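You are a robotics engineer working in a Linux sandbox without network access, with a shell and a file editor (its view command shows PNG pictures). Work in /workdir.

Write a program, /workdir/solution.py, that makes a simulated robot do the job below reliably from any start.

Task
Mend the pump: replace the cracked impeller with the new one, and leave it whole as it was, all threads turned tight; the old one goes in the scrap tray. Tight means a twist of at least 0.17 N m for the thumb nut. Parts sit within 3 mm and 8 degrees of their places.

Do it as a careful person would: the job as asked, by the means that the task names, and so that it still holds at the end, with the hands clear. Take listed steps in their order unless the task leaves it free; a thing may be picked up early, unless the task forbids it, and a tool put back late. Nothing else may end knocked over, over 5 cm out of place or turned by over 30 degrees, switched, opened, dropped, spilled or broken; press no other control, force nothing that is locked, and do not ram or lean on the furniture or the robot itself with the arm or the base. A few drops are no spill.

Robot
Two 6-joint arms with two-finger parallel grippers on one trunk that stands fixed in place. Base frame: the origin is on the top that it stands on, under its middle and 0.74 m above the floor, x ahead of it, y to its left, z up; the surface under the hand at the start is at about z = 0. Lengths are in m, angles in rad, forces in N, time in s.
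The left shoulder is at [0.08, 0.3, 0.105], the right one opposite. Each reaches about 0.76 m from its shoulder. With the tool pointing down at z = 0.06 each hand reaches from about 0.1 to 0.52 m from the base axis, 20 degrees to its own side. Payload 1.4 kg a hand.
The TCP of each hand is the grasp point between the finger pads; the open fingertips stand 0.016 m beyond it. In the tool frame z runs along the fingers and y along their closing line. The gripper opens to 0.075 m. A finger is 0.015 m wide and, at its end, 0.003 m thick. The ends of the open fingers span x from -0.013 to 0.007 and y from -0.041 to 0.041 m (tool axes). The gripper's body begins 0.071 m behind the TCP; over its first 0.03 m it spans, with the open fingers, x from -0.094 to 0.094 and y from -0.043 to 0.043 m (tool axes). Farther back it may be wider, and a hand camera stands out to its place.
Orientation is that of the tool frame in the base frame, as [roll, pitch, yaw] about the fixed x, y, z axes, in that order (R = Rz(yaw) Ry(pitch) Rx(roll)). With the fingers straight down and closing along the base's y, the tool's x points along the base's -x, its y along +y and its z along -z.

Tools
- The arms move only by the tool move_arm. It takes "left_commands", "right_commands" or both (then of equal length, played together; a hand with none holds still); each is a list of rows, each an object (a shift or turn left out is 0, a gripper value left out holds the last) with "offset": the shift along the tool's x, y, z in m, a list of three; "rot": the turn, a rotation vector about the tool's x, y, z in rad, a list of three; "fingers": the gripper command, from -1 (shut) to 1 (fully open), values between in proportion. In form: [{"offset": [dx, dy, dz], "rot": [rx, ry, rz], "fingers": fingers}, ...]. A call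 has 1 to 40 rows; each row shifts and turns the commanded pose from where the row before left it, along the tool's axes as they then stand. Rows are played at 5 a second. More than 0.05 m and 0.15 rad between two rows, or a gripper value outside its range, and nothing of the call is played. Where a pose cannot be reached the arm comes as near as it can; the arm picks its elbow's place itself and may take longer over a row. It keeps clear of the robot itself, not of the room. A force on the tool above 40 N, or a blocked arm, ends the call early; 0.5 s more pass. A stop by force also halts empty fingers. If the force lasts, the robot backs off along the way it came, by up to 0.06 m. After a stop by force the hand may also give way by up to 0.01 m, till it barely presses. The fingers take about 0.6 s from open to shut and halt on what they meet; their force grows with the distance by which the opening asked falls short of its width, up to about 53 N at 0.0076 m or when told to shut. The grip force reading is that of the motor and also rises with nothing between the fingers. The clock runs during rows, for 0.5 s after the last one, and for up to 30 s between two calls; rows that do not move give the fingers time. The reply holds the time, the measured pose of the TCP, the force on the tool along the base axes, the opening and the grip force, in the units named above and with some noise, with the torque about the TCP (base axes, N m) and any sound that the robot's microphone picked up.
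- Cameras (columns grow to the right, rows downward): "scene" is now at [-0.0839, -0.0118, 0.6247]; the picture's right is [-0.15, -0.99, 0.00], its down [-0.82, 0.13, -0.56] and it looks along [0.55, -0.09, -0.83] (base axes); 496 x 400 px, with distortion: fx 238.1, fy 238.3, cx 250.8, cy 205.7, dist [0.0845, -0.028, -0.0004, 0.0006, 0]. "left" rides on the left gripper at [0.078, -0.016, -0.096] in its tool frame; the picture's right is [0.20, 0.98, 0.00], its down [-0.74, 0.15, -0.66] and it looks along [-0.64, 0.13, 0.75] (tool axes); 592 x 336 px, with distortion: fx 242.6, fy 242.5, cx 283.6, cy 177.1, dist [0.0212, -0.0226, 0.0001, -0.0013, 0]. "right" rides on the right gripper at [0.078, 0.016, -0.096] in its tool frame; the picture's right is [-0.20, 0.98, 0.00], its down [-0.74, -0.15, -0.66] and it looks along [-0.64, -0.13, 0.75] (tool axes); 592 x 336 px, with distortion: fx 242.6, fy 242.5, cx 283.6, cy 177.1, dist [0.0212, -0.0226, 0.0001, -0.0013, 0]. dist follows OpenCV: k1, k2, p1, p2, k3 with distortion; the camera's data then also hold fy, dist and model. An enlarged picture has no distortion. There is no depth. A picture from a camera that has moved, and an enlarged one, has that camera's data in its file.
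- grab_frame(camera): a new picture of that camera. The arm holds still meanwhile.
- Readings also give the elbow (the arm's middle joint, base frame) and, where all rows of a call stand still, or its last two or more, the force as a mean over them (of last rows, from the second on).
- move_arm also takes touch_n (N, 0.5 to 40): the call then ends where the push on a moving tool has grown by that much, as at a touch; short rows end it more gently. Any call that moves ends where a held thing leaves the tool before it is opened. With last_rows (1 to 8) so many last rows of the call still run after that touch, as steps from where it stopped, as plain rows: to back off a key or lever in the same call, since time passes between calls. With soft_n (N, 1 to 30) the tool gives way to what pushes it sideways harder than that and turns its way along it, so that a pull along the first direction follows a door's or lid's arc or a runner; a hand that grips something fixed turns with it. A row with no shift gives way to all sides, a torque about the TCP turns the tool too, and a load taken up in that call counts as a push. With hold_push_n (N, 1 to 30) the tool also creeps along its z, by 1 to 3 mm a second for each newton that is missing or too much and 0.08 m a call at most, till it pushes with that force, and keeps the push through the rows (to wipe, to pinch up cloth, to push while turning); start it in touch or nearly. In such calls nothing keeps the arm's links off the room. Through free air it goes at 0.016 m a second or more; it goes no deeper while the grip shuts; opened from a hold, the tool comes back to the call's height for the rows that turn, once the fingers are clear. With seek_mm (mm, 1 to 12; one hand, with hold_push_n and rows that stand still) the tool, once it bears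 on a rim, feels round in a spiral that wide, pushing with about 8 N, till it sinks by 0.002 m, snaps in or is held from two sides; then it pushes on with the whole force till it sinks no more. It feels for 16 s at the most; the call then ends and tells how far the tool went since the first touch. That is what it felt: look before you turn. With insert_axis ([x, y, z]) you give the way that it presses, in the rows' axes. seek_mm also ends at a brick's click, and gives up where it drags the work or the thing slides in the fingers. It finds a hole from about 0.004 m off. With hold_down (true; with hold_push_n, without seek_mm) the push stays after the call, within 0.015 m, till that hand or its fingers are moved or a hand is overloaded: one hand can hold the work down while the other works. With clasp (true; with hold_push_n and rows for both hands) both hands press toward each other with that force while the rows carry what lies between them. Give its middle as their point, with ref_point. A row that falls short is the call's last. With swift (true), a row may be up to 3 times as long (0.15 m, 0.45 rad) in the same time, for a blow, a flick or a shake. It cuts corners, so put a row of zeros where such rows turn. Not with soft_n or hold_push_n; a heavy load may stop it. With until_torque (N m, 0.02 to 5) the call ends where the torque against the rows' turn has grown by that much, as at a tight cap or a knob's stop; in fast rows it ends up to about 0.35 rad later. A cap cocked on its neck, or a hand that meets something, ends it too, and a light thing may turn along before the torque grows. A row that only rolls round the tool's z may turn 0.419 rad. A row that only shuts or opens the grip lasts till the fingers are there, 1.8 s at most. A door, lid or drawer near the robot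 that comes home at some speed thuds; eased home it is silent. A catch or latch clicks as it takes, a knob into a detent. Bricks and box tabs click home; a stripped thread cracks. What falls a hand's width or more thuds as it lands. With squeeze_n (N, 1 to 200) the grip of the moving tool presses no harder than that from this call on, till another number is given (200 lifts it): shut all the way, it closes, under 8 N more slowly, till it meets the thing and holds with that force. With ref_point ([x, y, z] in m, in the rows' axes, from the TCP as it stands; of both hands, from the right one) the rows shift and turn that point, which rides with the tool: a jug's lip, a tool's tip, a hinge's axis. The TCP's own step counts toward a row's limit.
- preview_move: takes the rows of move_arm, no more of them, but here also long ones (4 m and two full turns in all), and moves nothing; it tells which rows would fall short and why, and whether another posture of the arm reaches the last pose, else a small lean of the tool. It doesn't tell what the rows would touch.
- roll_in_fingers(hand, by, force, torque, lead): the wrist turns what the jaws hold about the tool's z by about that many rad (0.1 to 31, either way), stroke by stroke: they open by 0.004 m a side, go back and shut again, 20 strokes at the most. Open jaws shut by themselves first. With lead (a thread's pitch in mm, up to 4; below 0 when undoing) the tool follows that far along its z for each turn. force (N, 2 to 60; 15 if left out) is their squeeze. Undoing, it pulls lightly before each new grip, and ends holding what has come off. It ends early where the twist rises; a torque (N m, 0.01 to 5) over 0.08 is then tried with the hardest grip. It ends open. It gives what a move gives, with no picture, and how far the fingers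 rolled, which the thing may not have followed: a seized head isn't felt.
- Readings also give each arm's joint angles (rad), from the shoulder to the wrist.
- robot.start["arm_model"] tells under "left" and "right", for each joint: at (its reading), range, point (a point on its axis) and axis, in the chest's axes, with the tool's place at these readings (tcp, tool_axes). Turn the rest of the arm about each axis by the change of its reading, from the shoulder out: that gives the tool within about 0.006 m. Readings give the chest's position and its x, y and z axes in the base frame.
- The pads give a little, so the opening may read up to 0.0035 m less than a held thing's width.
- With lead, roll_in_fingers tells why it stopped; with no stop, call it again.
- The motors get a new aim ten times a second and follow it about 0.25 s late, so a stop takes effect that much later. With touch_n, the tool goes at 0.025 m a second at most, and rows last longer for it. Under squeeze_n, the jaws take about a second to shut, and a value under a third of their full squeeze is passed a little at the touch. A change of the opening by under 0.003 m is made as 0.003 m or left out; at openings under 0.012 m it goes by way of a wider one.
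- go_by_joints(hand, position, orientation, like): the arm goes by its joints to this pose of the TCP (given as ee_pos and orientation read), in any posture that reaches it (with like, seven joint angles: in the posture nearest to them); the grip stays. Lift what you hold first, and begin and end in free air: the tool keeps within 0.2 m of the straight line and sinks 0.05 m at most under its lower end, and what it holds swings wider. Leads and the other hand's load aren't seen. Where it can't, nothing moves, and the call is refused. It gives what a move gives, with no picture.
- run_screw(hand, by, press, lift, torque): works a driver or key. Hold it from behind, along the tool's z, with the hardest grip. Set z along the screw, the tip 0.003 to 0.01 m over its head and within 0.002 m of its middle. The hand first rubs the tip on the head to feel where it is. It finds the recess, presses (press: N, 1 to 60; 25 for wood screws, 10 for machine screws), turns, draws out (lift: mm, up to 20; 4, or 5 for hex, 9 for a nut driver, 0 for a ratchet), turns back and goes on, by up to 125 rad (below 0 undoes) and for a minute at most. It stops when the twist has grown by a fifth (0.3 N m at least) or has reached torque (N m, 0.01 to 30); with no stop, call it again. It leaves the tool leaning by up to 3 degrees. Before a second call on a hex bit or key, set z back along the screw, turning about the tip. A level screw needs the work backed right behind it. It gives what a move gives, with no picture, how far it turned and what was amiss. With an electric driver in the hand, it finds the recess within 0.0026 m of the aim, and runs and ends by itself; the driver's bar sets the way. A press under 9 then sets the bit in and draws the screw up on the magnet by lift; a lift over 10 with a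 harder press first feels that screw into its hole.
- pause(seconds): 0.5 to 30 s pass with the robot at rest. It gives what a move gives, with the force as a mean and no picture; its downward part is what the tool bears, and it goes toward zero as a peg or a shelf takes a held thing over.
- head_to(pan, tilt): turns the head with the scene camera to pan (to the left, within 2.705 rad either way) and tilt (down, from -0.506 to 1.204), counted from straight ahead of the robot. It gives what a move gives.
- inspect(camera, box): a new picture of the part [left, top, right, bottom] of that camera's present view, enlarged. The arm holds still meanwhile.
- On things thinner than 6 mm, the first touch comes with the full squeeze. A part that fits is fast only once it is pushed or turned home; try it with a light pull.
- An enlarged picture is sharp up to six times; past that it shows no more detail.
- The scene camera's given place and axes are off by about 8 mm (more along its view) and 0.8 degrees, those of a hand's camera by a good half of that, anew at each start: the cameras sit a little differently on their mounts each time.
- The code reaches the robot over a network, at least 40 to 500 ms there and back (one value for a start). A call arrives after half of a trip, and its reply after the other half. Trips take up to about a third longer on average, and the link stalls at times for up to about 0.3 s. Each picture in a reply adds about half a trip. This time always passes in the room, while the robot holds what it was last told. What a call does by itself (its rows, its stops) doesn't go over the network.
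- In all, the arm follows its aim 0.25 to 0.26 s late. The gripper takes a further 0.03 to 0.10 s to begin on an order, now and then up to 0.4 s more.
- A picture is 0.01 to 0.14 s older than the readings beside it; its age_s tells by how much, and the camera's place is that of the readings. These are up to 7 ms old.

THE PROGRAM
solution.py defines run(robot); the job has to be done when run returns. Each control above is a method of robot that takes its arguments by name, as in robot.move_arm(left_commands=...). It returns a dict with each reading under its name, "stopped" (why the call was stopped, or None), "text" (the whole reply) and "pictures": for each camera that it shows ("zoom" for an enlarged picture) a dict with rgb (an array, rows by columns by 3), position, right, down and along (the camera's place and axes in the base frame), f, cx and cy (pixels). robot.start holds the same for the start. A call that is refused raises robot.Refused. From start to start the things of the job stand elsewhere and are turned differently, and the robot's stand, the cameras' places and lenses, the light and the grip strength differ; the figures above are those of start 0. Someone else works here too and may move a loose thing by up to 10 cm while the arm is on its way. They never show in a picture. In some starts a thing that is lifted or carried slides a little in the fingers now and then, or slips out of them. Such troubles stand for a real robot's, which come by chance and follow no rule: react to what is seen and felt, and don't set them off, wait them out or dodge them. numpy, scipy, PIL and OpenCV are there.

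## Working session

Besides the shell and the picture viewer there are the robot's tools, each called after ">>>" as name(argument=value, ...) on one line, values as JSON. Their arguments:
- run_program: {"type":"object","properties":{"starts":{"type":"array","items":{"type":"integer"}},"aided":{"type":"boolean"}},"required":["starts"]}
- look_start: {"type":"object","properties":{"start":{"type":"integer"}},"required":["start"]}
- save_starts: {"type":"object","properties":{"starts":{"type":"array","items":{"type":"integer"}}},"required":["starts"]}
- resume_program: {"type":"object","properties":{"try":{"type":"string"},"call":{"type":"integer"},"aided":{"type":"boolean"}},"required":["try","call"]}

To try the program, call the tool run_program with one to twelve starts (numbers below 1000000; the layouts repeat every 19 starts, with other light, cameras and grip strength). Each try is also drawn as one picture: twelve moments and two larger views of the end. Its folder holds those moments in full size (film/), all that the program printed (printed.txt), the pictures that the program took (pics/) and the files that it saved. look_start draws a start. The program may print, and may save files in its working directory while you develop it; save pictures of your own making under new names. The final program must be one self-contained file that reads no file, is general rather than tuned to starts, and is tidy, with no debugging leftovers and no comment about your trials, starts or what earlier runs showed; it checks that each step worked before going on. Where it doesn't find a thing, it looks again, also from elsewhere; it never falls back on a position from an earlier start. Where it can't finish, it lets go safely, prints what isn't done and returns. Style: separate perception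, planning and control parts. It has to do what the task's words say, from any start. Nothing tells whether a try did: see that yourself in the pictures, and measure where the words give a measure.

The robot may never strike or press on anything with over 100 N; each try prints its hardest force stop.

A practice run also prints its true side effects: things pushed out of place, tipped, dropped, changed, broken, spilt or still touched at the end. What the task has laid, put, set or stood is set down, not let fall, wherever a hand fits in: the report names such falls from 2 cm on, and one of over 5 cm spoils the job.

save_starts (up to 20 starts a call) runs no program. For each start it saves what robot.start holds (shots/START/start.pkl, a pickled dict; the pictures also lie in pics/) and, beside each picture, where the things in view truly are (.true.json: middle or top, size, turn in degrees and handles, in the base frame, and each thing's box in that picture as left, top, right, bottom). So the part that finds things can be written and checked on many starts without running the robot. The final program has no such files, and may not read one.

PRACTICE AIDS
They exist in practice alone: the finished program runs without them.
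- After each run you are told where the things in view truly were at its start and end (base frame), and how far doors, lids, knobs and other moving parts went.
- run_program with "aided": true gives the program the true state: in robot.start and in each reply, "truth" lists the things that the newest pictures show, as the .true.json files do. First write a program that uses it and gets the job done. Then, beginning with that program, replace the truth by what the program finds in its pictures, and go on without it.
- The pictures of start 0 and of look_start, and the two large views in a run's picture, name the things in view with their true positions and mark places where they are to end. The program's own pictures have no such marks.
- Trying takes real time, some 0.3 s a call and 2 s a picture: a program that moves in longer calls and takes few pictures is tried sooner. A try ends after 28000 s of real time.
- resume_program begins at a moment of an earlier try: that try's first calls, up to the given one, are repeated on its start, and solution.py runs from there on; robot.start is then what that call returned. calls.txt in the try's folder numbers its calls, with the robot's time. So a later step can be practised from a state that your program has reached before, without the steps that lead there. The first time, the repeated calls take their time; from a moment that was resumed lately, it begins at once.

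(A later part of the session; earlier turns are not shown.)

```bash
cd /workdir && cat src/3_planning.py src/4_control.py
```

```text
# ======================================================================================
# Planning: kinematics, obstacles, grasps and routes
# ======================================================================================

SHOULDER, WRIST_PITCH = 1, 3
MOST_ROLL = 2.05  # how far the tool may turn either way from pointing away from its arm's foot


class Chain:
    """The kinematics of one arm."""

    def __init__(self, model, chest):
        self.joints = [i for i, axis in enumerate(model["axis"]) if np.linalg.norm(axis) > 0.5]
        self.rest, points, axes, limits = (np.array(model[key], float)[self.joints] for key in ("at", "point", "axis", "range"))
        self.points, self.axes = points, unit(axes)
        self.low, self.high = limits.T
        self.tip = pose(model["tcp"], Rotation.from_matrix(np.array(model["tool_axes"]).T).as_matrix())
        self.root = chest

    def corrected(self, shift, offsets):
        """The same arm with its foot shifted and constant offsets on its joints."""
        chain = copy.copy(self)
        chain.root, chain.rest = shift @ self.root, self.rest - offsets
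        return chain

    def carrying(self, grip):
        """The same arm ending in a part that sits at this pose in the tool's frame."""
        chain = copy.copy(self)
        chain.tip = self.tip @ grip
        return chain

    @property
    def foot(self):
        return apply(self.root, self.points[0])

    def pose_and_jacobian(self, q):
        T, axes, points = self.root, [], []
        for axis, point, R in zip(self.axes, self.points, turn(self.axes * (q - self.rest)[:, None])):
            axes.append(T[:3, :3] @ axis)
            points.append(apply(T, point))
            T = T @ pose(point - R @ point, R)
        T = T @ self.tip
        return T, np.r_[np.cross(axes, T[:3, 3] - points).T, np.transpose(axes)]

    def pose(self, q):
        return self.pose_and_jacobian(q)[0]

    def solve(self, goal, seed, margin=0.02):
        """Joint angles for a pose. At a joint's limit the place is kept and the tool leans."""
        weights = np.array([1, 1, 1, 0.02, 0.02, 0.02])
        low, high = self.low + margin, self.high - margin
        q = np.clip(seed, low, high)
        for _ in range(25):
            T, J = self.pose_and_jacobian(q)
            J, miss, free = J * weights[:, None], gap(T, goal) * weights, np.ones(6)
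            for _ in range(2):
                A = J * free
                step = np.linalg.solve(A.T @ A + 1e-7 * np.eye(6), A.T @ miss)
                free = free * ~(((q <= low) & (step < 0)) | ((q >= high) & (step > 0)))
                if free.all():
                    break
            q = np.clip(q + step * min(1, 0.4 / (np.abs(step).max() + 1e-12)), low, high)
            if np.abs(step).max() < 1e-4:
                break
        return q

    def follow(self, poses, seed):
        path = [seed]
        for T in poses:
            path.append(self.solve(T, path[-1]))
        return np.array(path[1:])

    def tool_at(self, position, roll):
        """The tool pointing down at a position, turned by roll from facing away from the foot."""
        return pointing_down(position, heading(position - self.foot) + roll)

    def roll_of(self, T):
        return wrap(tool_yaw(T) - heading(T[:3, 3] - self.foot))

    def sweep(self, start, end, pace=0.04, turn_pace=0.35):
        """Tool poses along a straight line, the roll changing evenly; the last is the end itself."""
        first, last = self.roll_of(start), self.roll_of(end)
        way = end[:3, 3] - start[:3, 3]
        count = int(np.ceil(max(np.linalg.norm(way) / pace, abs(last - first) / turn_pace, 1e-3)))
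        shares = np.arange(1, count) / count
        return [self.tool_at(start[:3, 3] + share * way, first + share * (last - first)) for share in shares] + [end]


class Block:
    """A box about a pose, its sides rounded out by a radius: a drum where the box has no width."""

    def __init__(self, T, half, radius=0.0):
        self.inward, self.half, self.radius = inverse(T), np.array(half), radius

    @classmethod
    def standing(cls, T, height, half=(0, 0), radius=0.0):
        return cls(T @ pose(height / 2 * UP), (*half, height / 2), radius)

    def distance(self, points):
        beyond = np.abs(apply(self.inward, points)) - self.half
        aside = np.linalg.norm(beyond[..., :2].clip(0), axis=-1) + beyond[..., :2].max(-1).clip(None, 0) - self.radius
        return np.hypot(aside.clip(0), beyond[..., 2].clip(0)) + np.maximum(aside, beyond[..., 2]).clip(None, 0)


def clearance(points, blocks):
    return min([block.distance(points).min() for block in blocks] + [1.0])


def hand_points(opening):
    """Points over the fingers, the gripper's body and its camera, in the tool's frame."""
    points = []
    for z in np.linspace(0.016, -0.068, 8):
        depth = 0.016 - z
        thickness = 0.0024 + 0.18 * depth + 0.2 * max(depth - 0.028, 0)
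        across = np.linspace(0.007, -0.0064 - 0.684 * depth, 3)
        points += [(x, side * (opening / 2 + y), z) for x in across for side in (1, -1) for y in (0, thickness)]
    points += itertools.product(np.linspace(-0.094, 0.105, 11), np.linspace(-0.043, 0.043, 5), (-0.071, -0.11))
    points += itertools.product((-0.094, 0.0), (-0.05, 0.05), (-0.15, -0.2))
    return np.array(points)


def lean_needed(chain, T):
    """How far the tool must depart from a pose to get there, in rad; a missed place counts heavily."""
    miss = gap(chain.pose(chain.solve(T, ready_angles(chain, T), margin=0.04)), T)
    return np.linalg.norm(miss[3:]) + 50 * np.linalg.norm(miss[:3])


def ready_angles(chain, T):
    """A seed for solving: the arm's starting posture, swung and rolled toward a pose."""
    q = (chain.low + chain.high) / 2
    q[1:5] = 0.44, 1.3, 1.4, 1.565
    q[0] = heading(T[:3, 3] - chain.foot) * np.sign(chain.axes[0, 2])
    q[5] = chain.roll_of(T) * np.sign(chain.axes[5, 2])
    return q


def grasp_cost(chain, T, rise, points, blocks):
    """How bad it is to work at a tool pose and rise from it: out of reach, or close to things."""
    room = min(clearance(apply(raised(T, height), points), blocks) for height in (0, rise))
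    unreached = lean_needed(chain, T) + 0.3 * lean_needed(chain, raised(T, rise))
    return 100 * unreached + 200 * max(0.02 - room, 0) ** 2 / 0.02 + 1000 * max(0.004 - room, 0) + 10 * (abs(chain.roll_of(T)) > MOST_ROLL + 0.01)


def best_grasp(chain, position, rise, points, blocks, extra=lambda T: 0.0):
    """The best tool pose pointing down at a position, and its cost."""
    choices = [chain.tool_at(position, roll) for roll in np.linspace(-1.9, 1.9, 21)]
    costs = [grasp_cost(chain, T, rise, points, blocks) + extra(T) + 0.05 * abs(chain.roll_of(T)) for T in choices]
    return choices[np.argmin(costs)], min(costs)


def stroke_range(chain, position, rise, points, blocks):
    """The widest span of roll to turn through at a position; at its ends the tool can rise upright."""
    rolls = np.linspace(-MOST_ROLL, MOST_ROLL, 29)
    poses = [chain.tool_at(position, roll) for roll in rolls]
    passable = [lean_needed(chain, T) < 0.13 and clearance(apply(T, points), blocks) > 0.008 for T in poses]
    spans = [[rolls[k] for k in span if lean_needed(chain, raised(poses[k], rise)) < 0.02]
             for good, span in itertools.groupby(range(len(rolls)), passable.__getitem__) if good]
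    return max([(span[0], span[-1]) for span in spans if span] + [(0, 0)], key=lambda ends: ends[1] - ends[0])


def route(chain, q, goal, points, blocks, margin=0.014):
    """Legs of tool poses that rise, cross over the blocks as low as is safe, and come down on the goal."""
    start = chain.pose(q)
    lowest = max(start[2, 3], goal[2, 3])
    best = None
    for height, bow in itertools.product(lowest + np.arange(0, 0.16, 0.008), (0, 0.05, 0.1)):
        first, last = (chain.tool_at(np.r_[T[:2, 3], height], chain.roll_of(T)) for T in (start, goal))
        middle = (first[:3, 3] + last[:3, 3]) / 2 - (bow, 0, 0)
        middle = chain.tool_at(middle, (chain.roll_of(first) + chain.roll_of(last)) / 2)
        corners = [first, middle, last] if bow else [first, last]
        fine = [T for A, B in zip(corners, corners[1:]) for T in chain.sweep(A, B, 0.01, 0.12)]
        room = clearance(np.array([apply(T, points) for T in [first] + fine]), blocks)
        merit = min(room, margin) - 0.02 * bow - 0.03 * (height - lowest)
        if best is None or merit > best[0]:
            best = merit, corners
        if room >= margin and not bow:
            break
    corners = [start] + [T for T in best[1] if min(np.linalg.norm(T[:3, 3] - end[:3, 3]) for end in (start, goal)) > 0.003] + [goal]
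    return [chain.sweep(A, B, 0.03, 0.3) for A, B in zip(corners, corners[1:])]


# ======================================================================================
# Control: one soft arm with its gripper and camera
# ======================================================================================

STIFFNESS = np.array([80, 80, 80, 10, 10, 10.0])                   # N m per rad of lag
STICKING = np.array([0.008, 0.016, 0.013, 0.009, 0.010, 0.011])    # lag at which a joint breaks loose
SLIDING = np.array([0.005, 0.010, 0.007, 0.005, 0.007, 0.007])     # lag while it slides
SCATTER = np.array([0.003, 0.0035, 0.004, 0.0035, 0.0025, 0.003])  # how far a small step strays
JOINT_SETS = [np.array(chosen) for chosen in itertools.product((False, True), repeat=6) if any(chosen)]
WIDEST = 0.075


class Arm:
    """Commands are kept as joint angles, so the lag behind them tells the load on each joint."""

    def __init__(self, robot, side):
        start = robot.start
        self.robot, self.side = robot, side
        self.motors = Chain(start["arm_model"][side], pose(start["chest position"], np.transpose(start["chest axes"])))
        self.chain = self.motors
        self.errors = np.zeros(9)
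        self.doubt = np.diag(np.square([0.02] * 3 + [0.04] * 3 + [0.015, 0.015, 0.02]))
        self.read(start)
        self.home, self.command, self.sent, self.holds = self.pose, None, None, None
        self.lens = View(start["pictures"][side])
        self.mount = inverse(self.pose) @ self.lens.pose

    @property
    def pose(self):
        return self.chain.pose(self.q)

    def read(self, reply):
        def reading(name):
            return reply[f"{self.side}_{name}"]
        T = pose(reading("ee_pos"), Rotation.from_euler("xyz", reading("orientation")).as_matrix())
        self.q = self.motors.solve(T, np.array(reading("joint angles"))[self.motors.joints], margin=-0.1)
        self.opening, self.twist = reading("opening"), reading("wrist_torque")[2]

    def resync(self):
        """Makes the command known by sending the arm to where it stands."""
        q = np.clip(self.q, self.motors.low + 0.005, self.motors.high - 0.005)
        T = self.motors.pose(q)
        try:
            self.read(self.robot.go_by_joints(hand=self.side, position=T[:3, 3].tolist(),
                                              orientation=Rotation.from_matrix(T[:3, :3]).as_euler("xyz").tolist()))
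        except self.robot.Refused:
            pass
        self.command = self.sent = q

    def play(self, steps, rest=1, **options):
        """Plays joint commands and, given as plain numbers, openings of the fingers."""
        if self.command is None:
            self.resync()
        rows, swift = [], False
        sag = self.straining(self.chain, self.holds.weight if self.holds else 0)
        for step in steps:
            if np.isscalar(step):
                rows.append({"fingers": float(np.clip(2 * step / WIDEST - 1, -1, 1))})
                continue
            self.command, step = step, np.clip(step + sag, self.motors.low + 0.004, self.motors.high - 0.004)
            size = gap(self.motors.pose(self.sent), self.motors.pose(step))
            pieces = int(max(np.linalg.norm(size[:3]) / 0.12, np.linalg.norm(size[3:]) / 0.44)) + 1
            swift |= np.linalg.norm(size[:3]) > 0.048 or np.linalg.norm(size[3:]) > 0.145
            for q in np.linspace(self.sent, step, pieces + 1)[1:]:
                move = inverse(self.motors.pose(self.sent)) @ self.motors.pose(q)
                rows.append({"offset": move[:3, 3].tolist(), "rot": Rotation.from_matrix(move[:3, :3]).as_rotvec().tolist()})
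                self.sent = q
        rows += [{} for _ in range(rest)]
        stopped = None
        while rows and not stopped:
            reply = self.robot.move_arm(**{f"{self.side}_commands": rows[:40]}, swift=bool(swift), **options)
            self.read(reply)
            rows, stopped = rows[40:], reply["stopped"]
        if stopped:
            self.resync()
        if self.holds and self.opening < self.holds.least_width:
            part, self.holds = self.holds, None
            raise Dropped(f"the {part.name} slipped out of the fingers")
        return not stopped

    def led(self, path, start=None):
        """Commands that run ahead of a joint path by as much as friction makes the joints trail."""
        way, commands = np.zeros(6), []
        for before, q in zip([self.q if start is None else start, *path], path):
            way = np.clip(way + (q - before) / 0.004, -1, 1)
            commands.append(q + way * SLIDING)
        return commands

    def straining(self, chain, force=0.0, twist=0.0):
        """The lag at which the joints exert an upward force and a twist about the vertical."""
        return chain.pose_and_jacobian(self.q)[1].T @ (0, 0, force, 0, 0, twist) / STIFFNESS

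    def glide(self, *legs, opening=None):
        """Moves through legs of tool poses, with a short halt at each corner."""
        poses = [T for leg in legs for T in leg + leg[-1:]]
        return self.play([opening] * (opening is not None) + self.led(self.chain.follow(poses, self.q)), rest=0)

    def move(self, goal, pace=0.008, opening=None):
        return self.glide(self.chain.sweep(self.pose, goal, pace, 0.2), opening=opening)

    def settle(self, chain, goal, tolerance, tries=10):
        """Nudges as few joints as it takes until the chain's end is within tolerance of the goal."""
        for attempt in range(tries + 1):
            T, J = chain.pose_and_jacobian(self.q)
            miss, J = gap(T, goal) / tolerance, J / np.array(tolerance)[:, None]
            if max(np.hypot(*miss[:2]), *np.abs(miss[2:])) < 1:
                return True
            if attempt == tries:
                return False
            options = []
            for chosen in JOINT_SETS:
                step = np.zeros(6)
                step[chosen] = np.linalg.lstsq(J[:, chosen], miss, rcond=None)[0]
                options.append((np.square(miss - J @ step).sum() + 0.6 * np.square(J * SCATTER * chosen).sum(), step))
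            step = min(options, key=lambda option: option[0])[1]
            kick = np.sign(step) * np.maximum(np.abs(step) + SLIDING, 1.1 * STICKING)
            self.play([self.q + kick, self.q + step + np.sign(step) * SLIDING])

    def dip(self, chain, depth, force):
        """Lowers the chain's end by the shoulder alone, so that no other joint strays, and leans on it."""
        lever = chain.pose_and_jacobian(self.q)[1][2, SHOULDER]
        shoulder = np.eye(6)[SHOULDER]
        angle = -depth / lever - np.sign(lever) * SLIDING[SHOULDER] - force * lever / STIFFNESS[SHOULDER]
        self.play([self.q + shoulder * angle * share for share in np.linspace(0, 1, 6)])

    def slide(self, chain, goal, most_force, step=0.004):
        """Pushes or pulls the chain's end straight to the goal, harder while it is held back."""
        way, force = np.sign(goal[2, 3] - chain.pose(self.q)[2, 3]), 0.0
        for _ in range(40):
            left = way * (goal[2, 3] - chain.pose(self.q)[2, 3])
            if left < 0.001 or force > most_force:
                break
            aim = chain.solve(raised(goal, -way * max(left - step, 0)), self.q)
            command = self.led([aim])[0] + self.straining(chain, way * force)
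            self.play(list(np.linspace(self.command, command, 3)[1:]))
            gain = left - way * (goal[2, 3] - chain.pose(self.q)[2, 3])
            force = max(force + (3 if gain < 0.3 * min(step, left) else -1.5 if gain > 1.2 * step else 0), 0)
        self.relax()
        return left < 0.001

    def relax(self):
        self.play([self.q], rest=0)

    def shut(self, squeeze):
        self.play([self.q, 0.0], rest=0, squeeze_n=squeeze)

    def let_go(self, opening):
        self.holds = None
        self.play([self.q, opening], rest=0)

    # ---- the hand's camera

    def look(self, points=None):
        """A picture from the hand, enlarged on the given points, with the fingers left out."""
        if points is None:
            reply = self.robot.grab_frame(camera=self.side)
        else:
            self.lens.pose = self.pose @ self.mount
            reply = self.robot.inspect(camera=self.side, box=frame_around(self.lens, points))
        view = View(next(iter(reply["pictures"].values())))
        view.pose = self.pose @ self.mount
        return view

    def past_fingers(self, view):
        return view.covering([apply(self.pose, corners) for corners in finger_solids(self.opening)])

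    def find_camera(self):
        """Finds where the camera truly sits on the hand, from the outline of the open fingers."""
        view = self.look(apply(self.pose, list(itertools.product((-0.03, 0.02), (-0.058, 0.058), (-0.01, 0.02)))))
        shape = finger_shape(self.opening, self.mount[:3, 3])
        fit = locate(view, shape, self.pose, span=0.012, depth=0.016, spread=(0.01,) * 3 + (0.007,) * 3)
        if fit.support > 0.5:
            self.mount = inverse(fit.pose) @ view.pose
        return fit.support > 0.5

    def uncertainty(self, T, sloppiness):
        """The covariance, in its own frame, of a fixed thing's pose as the hand sees it."""
        tool, J = self.chain.pose_and_jacobian(self.q)
        J = np.r_[J[:3] + np.cross(J[3:].T, T[:3, 3] - tool[:3, 3]).T, J[3:]]
        J = np.r_[T[:3, :3].T @ J[:3], T[:3, :3].T @ J[3:]]
        return sloppiness ** 2 * (J @ J.T + np.diag(np.square([0.05] * 3 + [0.3] * 3)))

    def correct(self, true_pose):
        """Learns the joints' offsets and the foot's place from a sighting of the tool's true pose."""
        def foot_shift():
            return placed(*self.errors[6:8], 0, self.errors[8])
        T, J = self.motors.corrected(foot_shift(), self.errors[:6]).pose_and_jacobian(self.q)
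        H = np.c_[J, np.eye(6)[:, :2], np.r_[np.cross(UP, T[:3, 3]), UP]]
        noise = 0.005 ** 2 * J @ J.T + np.diag(np.square([0.0005] * 3 + [0.005] * 3))
        self.doubt[:6, :6] += 0.002 ** 2 * np.eye(6)
        gain = self.doubt @ H.T @ np.linalg.inv(H @ self.doubt @ H.T + noise)
        self.errors = self.errors + gain @ gap(T, true_pose)
        self.doubt = self.doubt - gain @ H @ self.doubt
        offsets = self.motors.corrected(foot_shift(), 0).solve(true_pose, self.q + self.errors[:6], margin=-0.5) - self.q
        self.chain = self.motors.corrected(foot_shift(), offsets)


class Head:
    """The scene camera."""

    def __init__(self, robot):
        self.robot, self.mount = robot, np.eye(4)
        self.lens = View(robot.start["pictures"]["scene"])

    def look(self, points=None):
        """A picture from the head, enlarged on the given points."""
        if points is None:
            self.lens = View(self.robot.grab_frame(camera="scene")["pictures"]["scene"])
        view = copy.copy(self.lens)
        if points is not None:
            view.pose = view.pose @ self.mount
            view = View(self.robot.inspect(camera="scene", box=frame_around(view, points))["pictures"]["zoom"])
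        view.pose = view.pose @ self.mount
        return view

    def level(self, T):
        """Calibrates the camera on a thing seen at pose T that stands on the table; gives its pose after that."""
        camera = self.lens.pose @ self.mount
        tilt = levelled(T)[:3, :3] @ T[:3, :3].T
        fix = pose(camera[:3, 3] - tilt @ camera[:3, 3], tilt)
        fix = pose(-camera[:3, 2] * (fix @ T)[2, 3] / camera[2, 2]) @ fix
        self.mount = inverse(self.lens.pose) @ fix @ camera
        return fix @ T


def frame_around(view, points):
    """The box of a camera's picture that holds the points."""
    pixels = view.project(points)
    low = np.clip(pixels.min(0), 0, view.size - 30)
    high = np.clip(pixels.max(0), low + 30, view.size)
    return [int(value) for value in (*low, *high)]
```

```bash
cd /workdir && cat src/1_geometry.py src/2_perception.py
```

```text
"""Mend the pump: swap its cracked impeller for the new one and close it up tight again.

Perception fits edge models of the parts to the pictures. Planning chooses arms, grasps, resting
places and routes. Control drives the soft arms by their joints and calibrates them on the pump.
The job at the end strings the steps together and checks each of them.
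"""
import copy
import itertools

import cv2
import numpy as np
from scipy.spatial.transform import Rotation

UP = np.array([0.0, 0.0, 1.0])


class Trouble(Exception):
    """A step could not be done."""


class Dropped(Trouble):
    """The held part has left the fingers."""


# ======================================================================================
# Geometry
# ======================================================================================

def pose(position=(0, 0, 0), rotation=None):
    T = np.eye(4)
    T[:3, 3] = position
    if rotation is not None:
        T[:3, :3] = rotation
    return T


def turn(vector):
    return Rotation.from_rotvec(vector).as_matrix()


def placed(x, y, z=0.0, yaw=0.0):
    """The pose of an upright thing."""
    return pose((x, y, z), turn(yaw * UP))


def inverse(T):
    return pose(-T[:3, :3].T @ T[:3, 3], T[:3, :3].T)


def apply(T, points):
    return np.asarray(points) @ T[:3, :3].T + T[:3, 3]


def raised(T, height):
    return pose(height * UP) @ T


def gap(A, B):
    """The shift and the turn from pose A to pose B, in the outer frame."""
    return np.r_[B[:3, 3] - A[:3, 3], Rotation.from_matrix(B[:3, :3] @ A[:3, :3].T).as_rotvec()]


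def unit(vectors):
    return vectors / np.maximum(np.linalg.norm(vectors, axis=-1, keepdims=True), 1e-12)


def wrap(angle, period=2 * np.pi):
    return (angle + period / 2) % period - period / 2


def heading(vector):
    return np.arctan2(vector[1], vector[0])


def lean(T):
    """The angle between a frame's z and the vertical."""
    return np.arccos(np.clip(T[2, 2], -1, 1))


def levelled(T):
    """The pose turned upright about its own origin by the shortest way."""
    return pose(T[:3, 3], turn(unit(np.cross(T[:3, 2], UP)) * lean(T)) @ T[:3, :3])


def ring(radius, z, count=24, centre=(0, 0)):
    angles = (np.arange(count) + 0.5) * 2 * np.pi / count
    return np.c_[centre[0] + radius * np.cos(angles), centre[1] + radius * np.sin(angles), np.full(count, z)]


def drum(radius, bottom, top, count=24, centre=(0, 0)):
    return np.vstack([ring(radius, z, count, centre) for z in (bottom, top)])


def pointing_down(position, yaw):
    """The tool pose with the fingers down and the hand's camera looking along yaw."""
    return pose(position, turn(yaw * UP) @ np.diag([-1.0, 1.0, -1.0]))


def tool_yaw(T):
    return heading(-T[:3, 0])


# ======================================================================================
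# Perception: pictures and the fitting of edge models
# ======================================================================================

# Contrast of an edge (inside less outside) in the channels brightness, yellowness and redness.
LIGHT, YELLOW, RED = np.eye(3)
EITHER = np.zeros(3)
# When an edge shows: always, on the side facing the camera, on the other side, on the outline
# of the whole shape, or on that outline where the line of sight grazes an upright wall.
ALWAYS, NEAR, FAR, OUTLINE, GRAZING = range(5)


def channels(rgb, blur):
    r, g, b = np.moveaxis(np.log(cv2.GaussianBlur(rgb.astype(np.float32), (0, 0), blur) + 14), 2, 0)
    return np.dstack([(r + g + b) / 3, 0.45 * r + 0.55 * g - b, 2 * (r - g)]).astype(np.float32)


class View:
    """A picture without distortion, and where its camera stood."""

    def __init__(self, picture):
        self.rgb, self.f = picture["rgb"], picture["f"]
        self.centre = np.array([picture["cx"], picture["cy"]])
        if "dist" in picture:
            ideal = np.array([[self.f, 0, self.centre[0]], [0, self.f, self.centre[1]], [0, 0, 1]])
            lens = ideal.copy()
            lens[1, 1] = picture["fy"]
            self.rgb = cv2.undistort(self.rgb, lens, np.array(picture["dist"], float), None, ideal)
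        axes = np.c_[picture["right"], picture["down"], picture["along"]]
        self.pose = pose(picture["position"], Rotation.from_matrix(axes).as_matrix())
        self.size = np.array(self.rgb.shape[1::-1])
        self.channels = channels(self.rgb, 0.8)
        self.covered = self.blank()

    def blank(self):
        return np.zeros(self.rgb.shape[:2], np.uint8)

    def pixels(self, points):
        """Where points in the camera's frame appear."""
        return self.centre + self.f * points[..., :2] / np.maximum(points[..., 2:], 1e-3)

    def project(self, points):
        """Where points in the base frame appear."""
        return self.pixels(apply(inverse(self.pose), points))

    def on_level(self, pixels, z):
        """The points at height z that appear at these pixels."""
        flat = (np.asarray(pixels, float) - self.centre) / self.f
        rays = np.concatenate([flat, np.ones(flat.shape[:-1] + (1,))], -1) @ self.pose[:3, :3].T
        return self.pose[:3, 3] + rays * (z - self.pose[2, 3]) / np.minimum(rays[..., 2:], -1e-3)

    def paint(self, solids):
        """The mask of convex solids, each given by its corners in the camera's frame."""
        mask = self.blank()
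        for corners in solids:
            spots = np.round(np.clip(self.pixels(corners), -8000, 8000) * 8).astype(np.int32)
            cv2.fillConvexPoly(mask, cv2.convexHull(spots), 1, cv2.LINE_8, 3)
        return mask

    def covering(self, solids, margin=0.0012):
        """This view with the parts left out that lie behind solids given in the base frame."""
        width = 2 * int(margin * self.f / 0.13 + 1.5) + 1
        mask = self.paint([apply(inverse(self.pose), corners) for corners in solids])
        view = copy.copy(self)
        view.covered = self.covered | cv2.dilate(mask, cv2.getStructuringElement(cv2.MORPH_ELLIPSE, (width, width)))
        return view

    def sample(self, image, pixels):
        spots = np.clip(np.round(pixels).astype(int), 0, self.size - 1)
        return image[spots[..., 1], spots[..., 0]]


EDGE = np.dtype([("at", float, 3), ("along", float, 3), ("out", float, 3), ("sign", float, 3),
                 ("shows", int), ("weight", float)])


def edges(points, along, out, sign, shows, weight):
    made = np.zeros(len(points), EDGE)
    for name, value in zip(EDGE.names, (points, along, out, sign, shows, weight)):
        made[name] = value
    return made


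def rim(radius, z, count, sign=EITHER, shows=ALWAYS, weight=1.0, centre=(0, 0)):
    out = ring(1, 0, count)
    return edges(ring(radius, z, count, centre), np.cross(UP, out), out, sign, shows, weight)


def line(start, end, out, count, sign=EITHER, shows=ALWAYS, weight=1.0):
    span = np.subtract(end, start)
    return edges(start + np.outer((np.arange(count) + 0.5) / count, span), unit(span), out, sign, shows, weight)


class Shape:
    """Edge points of a thing, the upright posts that can hide them and the solids of its outline."""

    def __init__(self, edge_lists=(), posts=(), solids=()):
        self.edges = np.concatenate(list(edge_lists) + [np.zeros(0, EDGE)])
        self.posts, self.solids = list(posts), list(solids)

    def __add__(self, other):
        return Shape([self.edges, other.edges], self.posts + other.posts, self.solids + other.solids)

    def mapped(self, matrix=np.eye(3), shift=np.zeros(3)):
        """The shape turned about its z or squashed, and then shifted."""
        moved = self.edges.copy()
        moved["at"] = moved["at"] @ matrix.T + shift
        moved["along"] = unit(moved["along"] @ matrix.T)
        moved["out"] = unit(moved["out"] @ np.linalg.inv(matrix))
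        posts = [(*(matrix[:2, :2] @ (x, y) + shift[:2]), bottom + shift[2], top + shift[2], radius)
                 for x, y, bottom, top, radius in self.posts]
        return Shape([moved], posts, [corners @ matrix.T + shift for corners in self.solids])

    def behind_posts(self, eye):
        points = self.edges["at"]
        sight = eye - points
        hidden = np.zeros(len(points), bool)
        for x, y, bottom, top, radius in self.posts:
            enter, leave = np.sort([(z - points[:, 2]) / sight[:, 2] for z in (bottom, top)], axis=0).clip(0, 1)
            aside = points[:, :2] - (x, y)
            nearest = -(aside * sight[:, :2]).sum(1) / ((sight[:, :2] ** 2).sum(1) + 1e-12)
            miss = aside + np.clip(nearest, enter, leave)[:, None] * sight[:, :2]
            hidden |= (leave > enter + 0.004) & (np.linalg.norm(miss, axis=1) < radius)
        return hidden

    def seen(self, view, T):
        """The edges that show at pose T in the camera's frame, their pixels and outward normals."""
        points, shows = self.edges["at"], self.edges["shows"]
        eye = inverse(T)[:3, 3]
        sight = unit(eye - points)
        facing = (sight * self.edges["out"]).sum(1)
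        inner = apply(T, points)
        pixels = view.pixels(inner)
        along, out = (view.pixels(apply(T, points + 1e-4 * self.edges[key])) - pixels for key in ("along", "out"))
        normals = unit(np.c_[along[:, 1], -along[:, 0]])
        normals *= np.where((normals * out).sum(1) < 0, -1, 1)[:, None]
        good = (inner[:, 2] > 0.02) & np.all((pixels > 3) & (pixels < view.size - 4), axis=1)
        good &= ~self.behind_posts(eye) & (view.sample(view.covered, pixels) == 0)
        good &= ((shows != NEAR) | (facing > 0.08)) & ((shows != FAR) | (facing < 0.08))
        good &= (shows != GRAZING) | (np.abs(facing) < 0.2 * np.linalg.norm(sight[:, :2], axis=1))
        if self.solids:
            body = view.paint([apply(T, corners) for corners in self.solids])
            good &= (shows < OUTLINE) | (view.sample(body, pixels + 1.8 * normals) == 0)
        return self.edges[good], pixels[good], normals[good]


def nearest_edges(view, pixels, normals, signs, reach):
    """How far along each normal the picture's matching edge lies, and how clear it is (0 to 1)."""
    steps = np.arange(-reach - 1, reach + 1.01, 0.5)
    sideways = np.c_[-normals[:, 1], normals[:, 0]]
    profile = 0
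    for side in (-1, 0, 1):
        spots = ((pixels + side * sideways)[:, None] + steps[:, None] * normals[:, None]).astype(np.float32)
        profile += cv2.remap(view.channels, spots[..., 0], spots[..., 1], cv2.INTER_LINEAR,
                             borderMode=cv2.BORDER_REPLICATE) / 3
    contrast, steps = profile[:, :-4] - profile[:, 4:], steps[2:-2]
    strength = np.where(signs.any(1)[:, None], np.maximum((contrast * signs[:, None]).sum(2), 0),
                        np.linalg.norm(contrast, axis=2))
    peaks = (strength[:, 1:-1] >= strength[:, :-2]) & (strength[:, 1:-1] > strength[:, 2:])
    merit = peaks * np.minimum(strength[:, 1:-1], 0.25) * np.exp(-(steps[1:-1] / reach) ** 2)
    best = merit.argmax(1) + 1
    before, peak, after = (strength[np.arange(len(pixels)), best + k] for k in (-1, 0, 1))
    between = np.clip(0.5 * (before - after) / np.minimum(before - 2 * peak + after, -1e-6), -1, 1)
    return steps[best] + 0.5 * between, (merit.max(1) > 0) * np.clip((peak - 0.03) / 0.1, 0, 1)


def squashing(axis, ratio):
    return np.eye(3) + (ratio - 1) * np.outer(axis, axis)


class Fit:
    """A shape's pose in the base frame, and the share of its edges that the picture bears out."""

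    def __init__(self, T, support, count=0):
        self.pose, self.support, self.count = T, support, count


def refine(view, shape, start, prior, spread, reach, squash):
    """Pulls a pose in the camera's frame onto the picture's edges by robust least squares."""
    axis, expected = squash or (UP, 1.0)
    stiffness = np.diag(np.full(7, 0.03 ** -2 if squash else 1e12))
    stiffness[:6, :6] = np.linalg.inv(spread if np.ndim(spread) == 2 else np.diag(np.square(spread)))
    T, ratio = start, expected
    for reach in np.maximum(reach * np.array([1, 0.65, 0.4, 0.25, 0]), 2):
        shown, pixels, normals = shape.mapped(squashing(axis, ratio)).seen(view, T)
        if len(shown) < 12:
            return Fit(view.pose @ prior, 0.0)
        offsets, clarity = nearest_edges(view, pixels, normals, shown["sign"], reach)
        targets = pixels + offsets[:, None] * normals
        rigid = shown["at"] @ squashing(axis, 1 / ratio)
        for _ in range(4):
            points = rigid @ squashing(axis, ratio)
            inner = apply(T, points)
            misses = ((targets - view.pixels(inner)) * normals).sum(1)
            slope = np.c_[normals, -(normals * inner[:, :2]).sum(1) / inner[:, 2]] * (view.f / inner[:, 2:]) @ T[:3, :3]
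            J = np.c_[slope, np.cross(points, slope), (slope @ axis) * (rigid @ axis)]
            weights = clarity * shown["weight"] / (1 + (4 * misses / reach) ** 2)
            home = np.r_[gap(np.eye(4), inverse(T) @ prior), expected - ratio]
            step = np.linalg.solve(J.T @ (weights[:, None] * J) + stiffness, J.T @ (weights * misses) + stiffness @ home)
            T, ratio = T @ pose(step[:3], turn(step[3:6])), ratio + step[6]
    agreeing = shown["weight"] * clarity * (np.abs(misses) < 1)
    return Fit(view.pose @ T, agreeing.sum() / shown["weight"].sum(), len(shown))


def slope_image(view, stride):
    """The slopes of a picture's channels, to the right and downward, smoothed for steps of stride pixels."""
    soft = channels(view.rgb, 0.6 * stride)
    slopes = np.dstack([cv2.Sobel(soft, cv2.CV_32F, dx, 1 - dx) * stride / 4 for dx in (1, 0)])
    slopes[view.covered > 0] = slopes[[0, -1]] = slopes[:, [0, -1]] = 0
    return slopes


def likeness(shown, normals, slopes):
    """How well edges agree (0 to 1) with the slopes found under them, for each of many placements."""
    across = -slopes[..., :3] * normals[..., :1] - slopes[..., 3:] * normals[..., 1:]
    along = slopes[..., :3] * normals[..., 1:] - slopes[..., 3:] * normals[..., :1]
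    match = np.where(shown["sign"].any(1), (across * shown["sign"]).sum(2), np.linalg.norm(across, axis=2))
    return np.clip((match - np.linalg.norm(along, axis=2)) / 0.15, 0, 1) @ shown["weight"] / shown["weight"].sum()


def coarse_poses(view, shape, prior, span, depths, yaws):
    """Tries shifts across the view, along it and turns about the part's axis; gives the best few."""
    middle = apply(prior, shape.edges["at"].mean(0))
    scale = view.f / max(middle[2], 0.02)
    stride = max(1.5, span * scale / 16)
    slopes = slope_image(view, stride)
    strides = round(span * scale / stride)
    shifts = stride * np.array(list(itertools.product(range(-strides, strides + 1), repeat=2)))
    found = []
    for yaw, depth in itertools.product(yaws, depths):
        T = pose(unit(middle) * depth) @ prior @ placed(0, 0, 0, yaw)
        shown, pixels, normals = shape.seen(view, T)
        if len(shown) >= 12:
            merit = likeness(shown, normals, view.sample(slopes, pixels + shifts[:, None]))
            found.append((merit.max(), pose(np.r_[shifts[merit.argmax()] * (middle[2] + depth) / view.f, 0]) @ T))
    return [T for _, T in sorted(found, key=lambda entry: -entry[0])[:3]], stride


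def locate(view, shape, guess, span=0.005, depth=0.0, yaws=(0.0,), spread=(0.01, 0.01, 0.01, 0.1, 0.1, 0.1), squash=None):
    """Finds a shape within span of a guessed pose; spread says how far each freedom may stray.

    spread is six deviations or their covariance, in the shape's frame. squash is (axis, ratio)
    for a soft part that a grip has flattened by about that ratio."""
    prior = inverse(view.pose) @ guess
    depths = np.linspace(-depth, depth, 2 * int(np.ceil(depth / max(0.003, span / 5))) + 1)
    flattened = shape.mapped(squashing(*squash)) if squash else shape
    starts, stride = coarse_poses(view, flattened, prior, span, depths, yaws)
    fits = [refine(view, shape, T, prior, spread, max(6, 2.5 * stride), squash) for T in starts]
    return max(fits + [Fit(guess, 0.0)], key=lambda fit: fit.support)


def best_turn(view, marks, T, period):
    """The pose turned about its own axis so that the marks which tell its turn match the picture best."""
    slopes, found = slope_image(view, 1.5), []
    for yaw in np.arange(-period / 2, period / 2, 0.015):
        shown, pixels, normals = marks.seen(view, inverse(view.pose) @ T @ placed(0, 0, 0, yaw))
        if len(shown):
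            found.append((len(shown) * likeness(shown, normals, view.sample(slopes, pixels[None]))[0], yaw))
    return T @ placed(0, 0, 0, max(found + [(0, 0)])[1])


def table_grid(step, height=0.0):
    """Points over the part of the table that is searched, as rows along x and columns along y."""
    x, y = np.meshgrid(np.arange(0.02, 0.62, step), np.arange(-0.48, 0.48, step), indexing="ij")
    return np.dstack([x, y, np.full_like(x, height)])


def blobs(view, colour, radius, height):
    """Where patches of a colour and size stand out from the table: (strength, place), strongest first."""
    grid = table_grid(radius / 8, height)
    pixels = view.project(grid)
    shown = np.all((pixels > 0) & (pixels < view.size - 1), axis=2) & (view.sample(view.covered, pixels) == 0)
    if not shown.any():
        return []
    value = view.sample(view.channels @ colour, pixels)
    value = np.where(shown, value - np.median(value[shown]), 0).astype(np.float32)
    strength = cv2.GaussianBlur(value, (0, 0), 4) - cv2.GaussianBlur(value, (0, 0), 10).clip(0) * 1.5
    peaks = shown & (strength > 0.05) & (strength == cv2.dilate(strength, np.ones((17, 17))))
    return sorted(zip(strength[peaks], grid[peaks] * (1, 1, 0)), key=lambda blob: -blob[0])


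def sweep_table(view, shape, yaws):
    """The best place and turn on the table for a large flat shape that hides none of its own edges."""
    spots, slopes, found = table_grid(0.012).reshape(-1, 3), slope_image(view, 4), []
    for yaw in yaws:
        shown = shape.mapped(turn(yaw * UP)).edges
        pixels, beside = (view.project(spots[:, None] + shown["at"] + 1e-3 * k * shown["along"]) for k in (0, 1))
        normals = unit(beside - pixels)[..., ::-1] * (1, -1)
        normals *= np.sign((normals * (pixels - pixels.mean(1, keepdims=True))).sum(2, keepdims=True))
        merit = likeness(shown, normals, view.sample(slopes, pixels))
        found.append((merit.max(), placed(*spots[merit.argmax()], yaw)))
    return max(found, key=lambda entry: entry[0])[1]


# ======================================================================================
# Perception: the shapes of the parts, each with its origin under its axis
# ======================================================================================

STUDS = [0.041 * np.array([np.cos(angle), np.sin(angle), 0]) for angle in np.radians([0, 120, 240])]
BOARD_HALF, BOARD_TOP = np.array([0.062, 0.085]), 0.015
SEAT, FLANGE, SHAFT_TIP, STUD_TIP = 0.050, 0.072, 0.074, 0.0875
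COVER_TOP = FLANGE + 0.004
TRAY_HALF, TRAY_FLOOR, TRAY_TOP = np.array([0.0542, 0.0483]), 0.004, 0.028
LEAFLET = np.array([(x, y, z) for x, z in ((0, 0), (0.135, 0.265)) for y in (-0.21, 0.21)])


def board_shape():
    (x, y), lists = BOARD_HALF, []
    for side in (1, -1):
        lists += [rim(0.0041, 0.0162, 14, -YELLOW, centre=(side * 0.05, end * 0.073)) for end in (1, -1)]
        lists.append(line((side * x, -0.078, BOARD_TOP), (side * x, 0.078, BOARD_TOP), (side, 0, 0), 24, YELLOW, FAR, 0.5))
        lists.append(line((-0.056, side * y, BOARD_TOP), (0.056, side * y, BOARD_TOP), (0, side, 0), 18, YELLOW, FAR, 0.5))
    hoses = [(0, side * along, 0.038, 0.06, 0.013) for side in (1, -1) for along in (0.05, 0.062, 0.074)]
    return Shape(lists, [(0, 0, 0.06, 0.0708, 0.0495), (0, 0, BOARD_TOP, 0.06, 0.036)] + hoses)


def flange_shape():
    return Shape([rim(0.03427, FLANGE, 80, -LIGHT), rim(0.032, FLANGE, 80, LIGHT),
                  rim(0.04994, 0.0712, 100, YELLOW, FAR, 0.5)])


def stud_shape(foot):
    return Shape([rim(0.00292, 0.0869, 12, -YELLOW, FAR), rim(0.003, foot, 12, -YELLOW, NEAR)],
                 [(0, 0, foot + 0.001, 0.0859, 0.0022)])


def cover_shape():
    lists = [rim(0.05, 0.004, 100, YELLOW, FAR), rim(0.05, 0.004, 100, EITHER, NEAR, 0.4),
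             rim(0.0151, 0.004, 30, EITHER, NEAR, 0.5), rim(0.0129, 0.006, 36, -LIGHT, NEAR),
             rim(0.0129, 0.0226, 36, LIGHT, NEAR)]
    return Shape(lists, [(0, 0, 0.006, 0.0226, 0.0127), (0, 0, -0.004, 0.0036, 0.0497)])


def holes_shape():
    return Shape([rim(0.0035, 0.004, 18, -0.7 * (YELLOW + LIGHT), centre=stud) for stud in STUDS])


def nut_shape(sign):
    return Shape([rim(0.0106, 0.016, 44, sign), rim(0.0032, 0.016, 20)],
                 [(0, 0, 0.005, 0.0155, 0.012), (0, 0, 0, 0.005, 0.008)])


def stem_shape():
    return Shape([rim(0.0082, 0.038, 40, EITHER, FAR), rim(0.0078, 0.0205, 30, EITHER, NEAR)],
                 [(0, 0, 0.021, 0.0375, 0.0072)])


def seated_shape():
    """What shows of an impeller down in the bore: its stem and the tops of its vanes."""
    lists = [line((0.0135, side * 0.00239, 0.0201), (0.023, side * 0.00157, 0.0201), (0, side, 0), 6, LIGHT) for side in (1, -1)]
    return sum((Shape(lists).mapped(turn(k * np.pi / 3 * UP)) for k in range(6)), stem_shape())


def vanes_shape():
    foot, top, bead, tip = 0.001, 0.0201, 0.00207, (0.0258, 0)
    lists = [rim(bead, z, 8, -YELLOW, OUTLINE, centre=tip) for z in (foot, top)]
    lists += [line((0.013, side * 0.00243, z), (0.023, side * 0.00157, z), (0, side, 0), 6, -YELLOW, OUTLINE)
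              for side in (1, -1) for z in (foot, top)]
    lists += [line((*at[:2], foot), (*at[:2], top), out, 6, -YELLOW, GRAZING)
              for at, out in zip(ring(bead, 0, 16, tip), ring(1, 0, 16))]
    blade = np.array([(x, side * y, z) for x, y in ((0.011, 0.0026), (0.025, 0.0014)) for side in (1, -1) for z in (foot, top)])
    vane = Shape(lists, solids=[blade, drum(bead, foot, top, 12, tip)])
    hub = Shape([rim(0.0124, z, 40, -YELLOW, OUTLINE) for z in (foot, 0.0205)],
                solids=[drum(0.0124, foot, 0.0205), drum(0.008, 0.0205, 0.0385)])
    return sum((vane.mapped(turn(k * np.pi / 3 * UP)) for k in range(6)), hub)


def tray_shape():
    corners = np.array([(x, y, z) for x, y in TRAY_HALF * [(1, 1), (-1, 1), (-1, -1), (1, -1)] for z in (0.001, TRAY_TOP)])
    lists = [line(0.9 * start + 0.1 * end, 0.1 * start + 0.9 * end, unit((start + end) * (1, 1, 0)), 20, RED, OUTLINE)
             for start, end in zip(corners, np.roll(corners, 2, axis=0))]
    return Shape(lists, solids=[corners])


def leaflet_shape():
    """The outline of the leaflet, which leans back from its foot along x."""
    lists = [line(LEAFLET[0], LEAFLET[1], (-1, 0, 0), 24, -YELLOW), line(LEAFLET[2], LEAFLET[3], UP, 12)]
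    return Shape(lists + [line(LEAFLET[k], LEAFLET[k + 2], LEAFLET[k], 12) for k in (0, 1)])


def finger_shape(opening, eye):
    """The edges of both fingers in the tool's frame, for a camera at eye."""
    lists = []
    for side in (1, -1):
        y = side * opening / 2
        if side * (y - eye[1]) > 0.008:
            lists.append(line((0.005, y + side * 1e-4, 0.016), (-0.004, y + side * 1e-4, 0.016), UP, 12, -LIGHT))
            lists.append(line((-0.00846, y + side * 1e-4, 0.013), (-0.03104, y + side * 1e-4, -0.02), (-1, 0, 1), 30, -LIGHT))
        for (y0, z0), (y1, z1), count in (((0.00287, 0.0132), (0.00662, -0.0078), 20), ((0.0085, -0.0147), (0.01488, -0.03), 12)):
            lists.append(line((0.007, y + side * y0, z0), (0.007, y + side * y1, z1), (0, side, 0), count, -LIGHT))
        lists.append(line((0.006, y + side * 0.0008, 0.016), (0.006, y + side * 0.0018, 0.016), UP, 4, -LIGHT))
    return Shape(lists)


def finger_solids(opening):
    """The fingers and the slide behind them as convex solids in the tool's frame."""
    solids = [np.array(list(itertools.product((0.01, -0.094), (-0.06, 0.06), (-0.052, -0.068))))]
    for side in (1, -1):
        cuts = [[(x, side * (opening / 2 + y), z) for x in (0.007, -0.0064 - 0.684 * (0.016 - z)) for y in (0, thickness)]
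                for z, thickness in ((0.016, 0.0024), (-0.012, 0.0074), (-0.052, 0.024))]
        solids += [np.array(lower + upper) for lower, upper in zip(cuts, cuts[1:])]
    return solids
```

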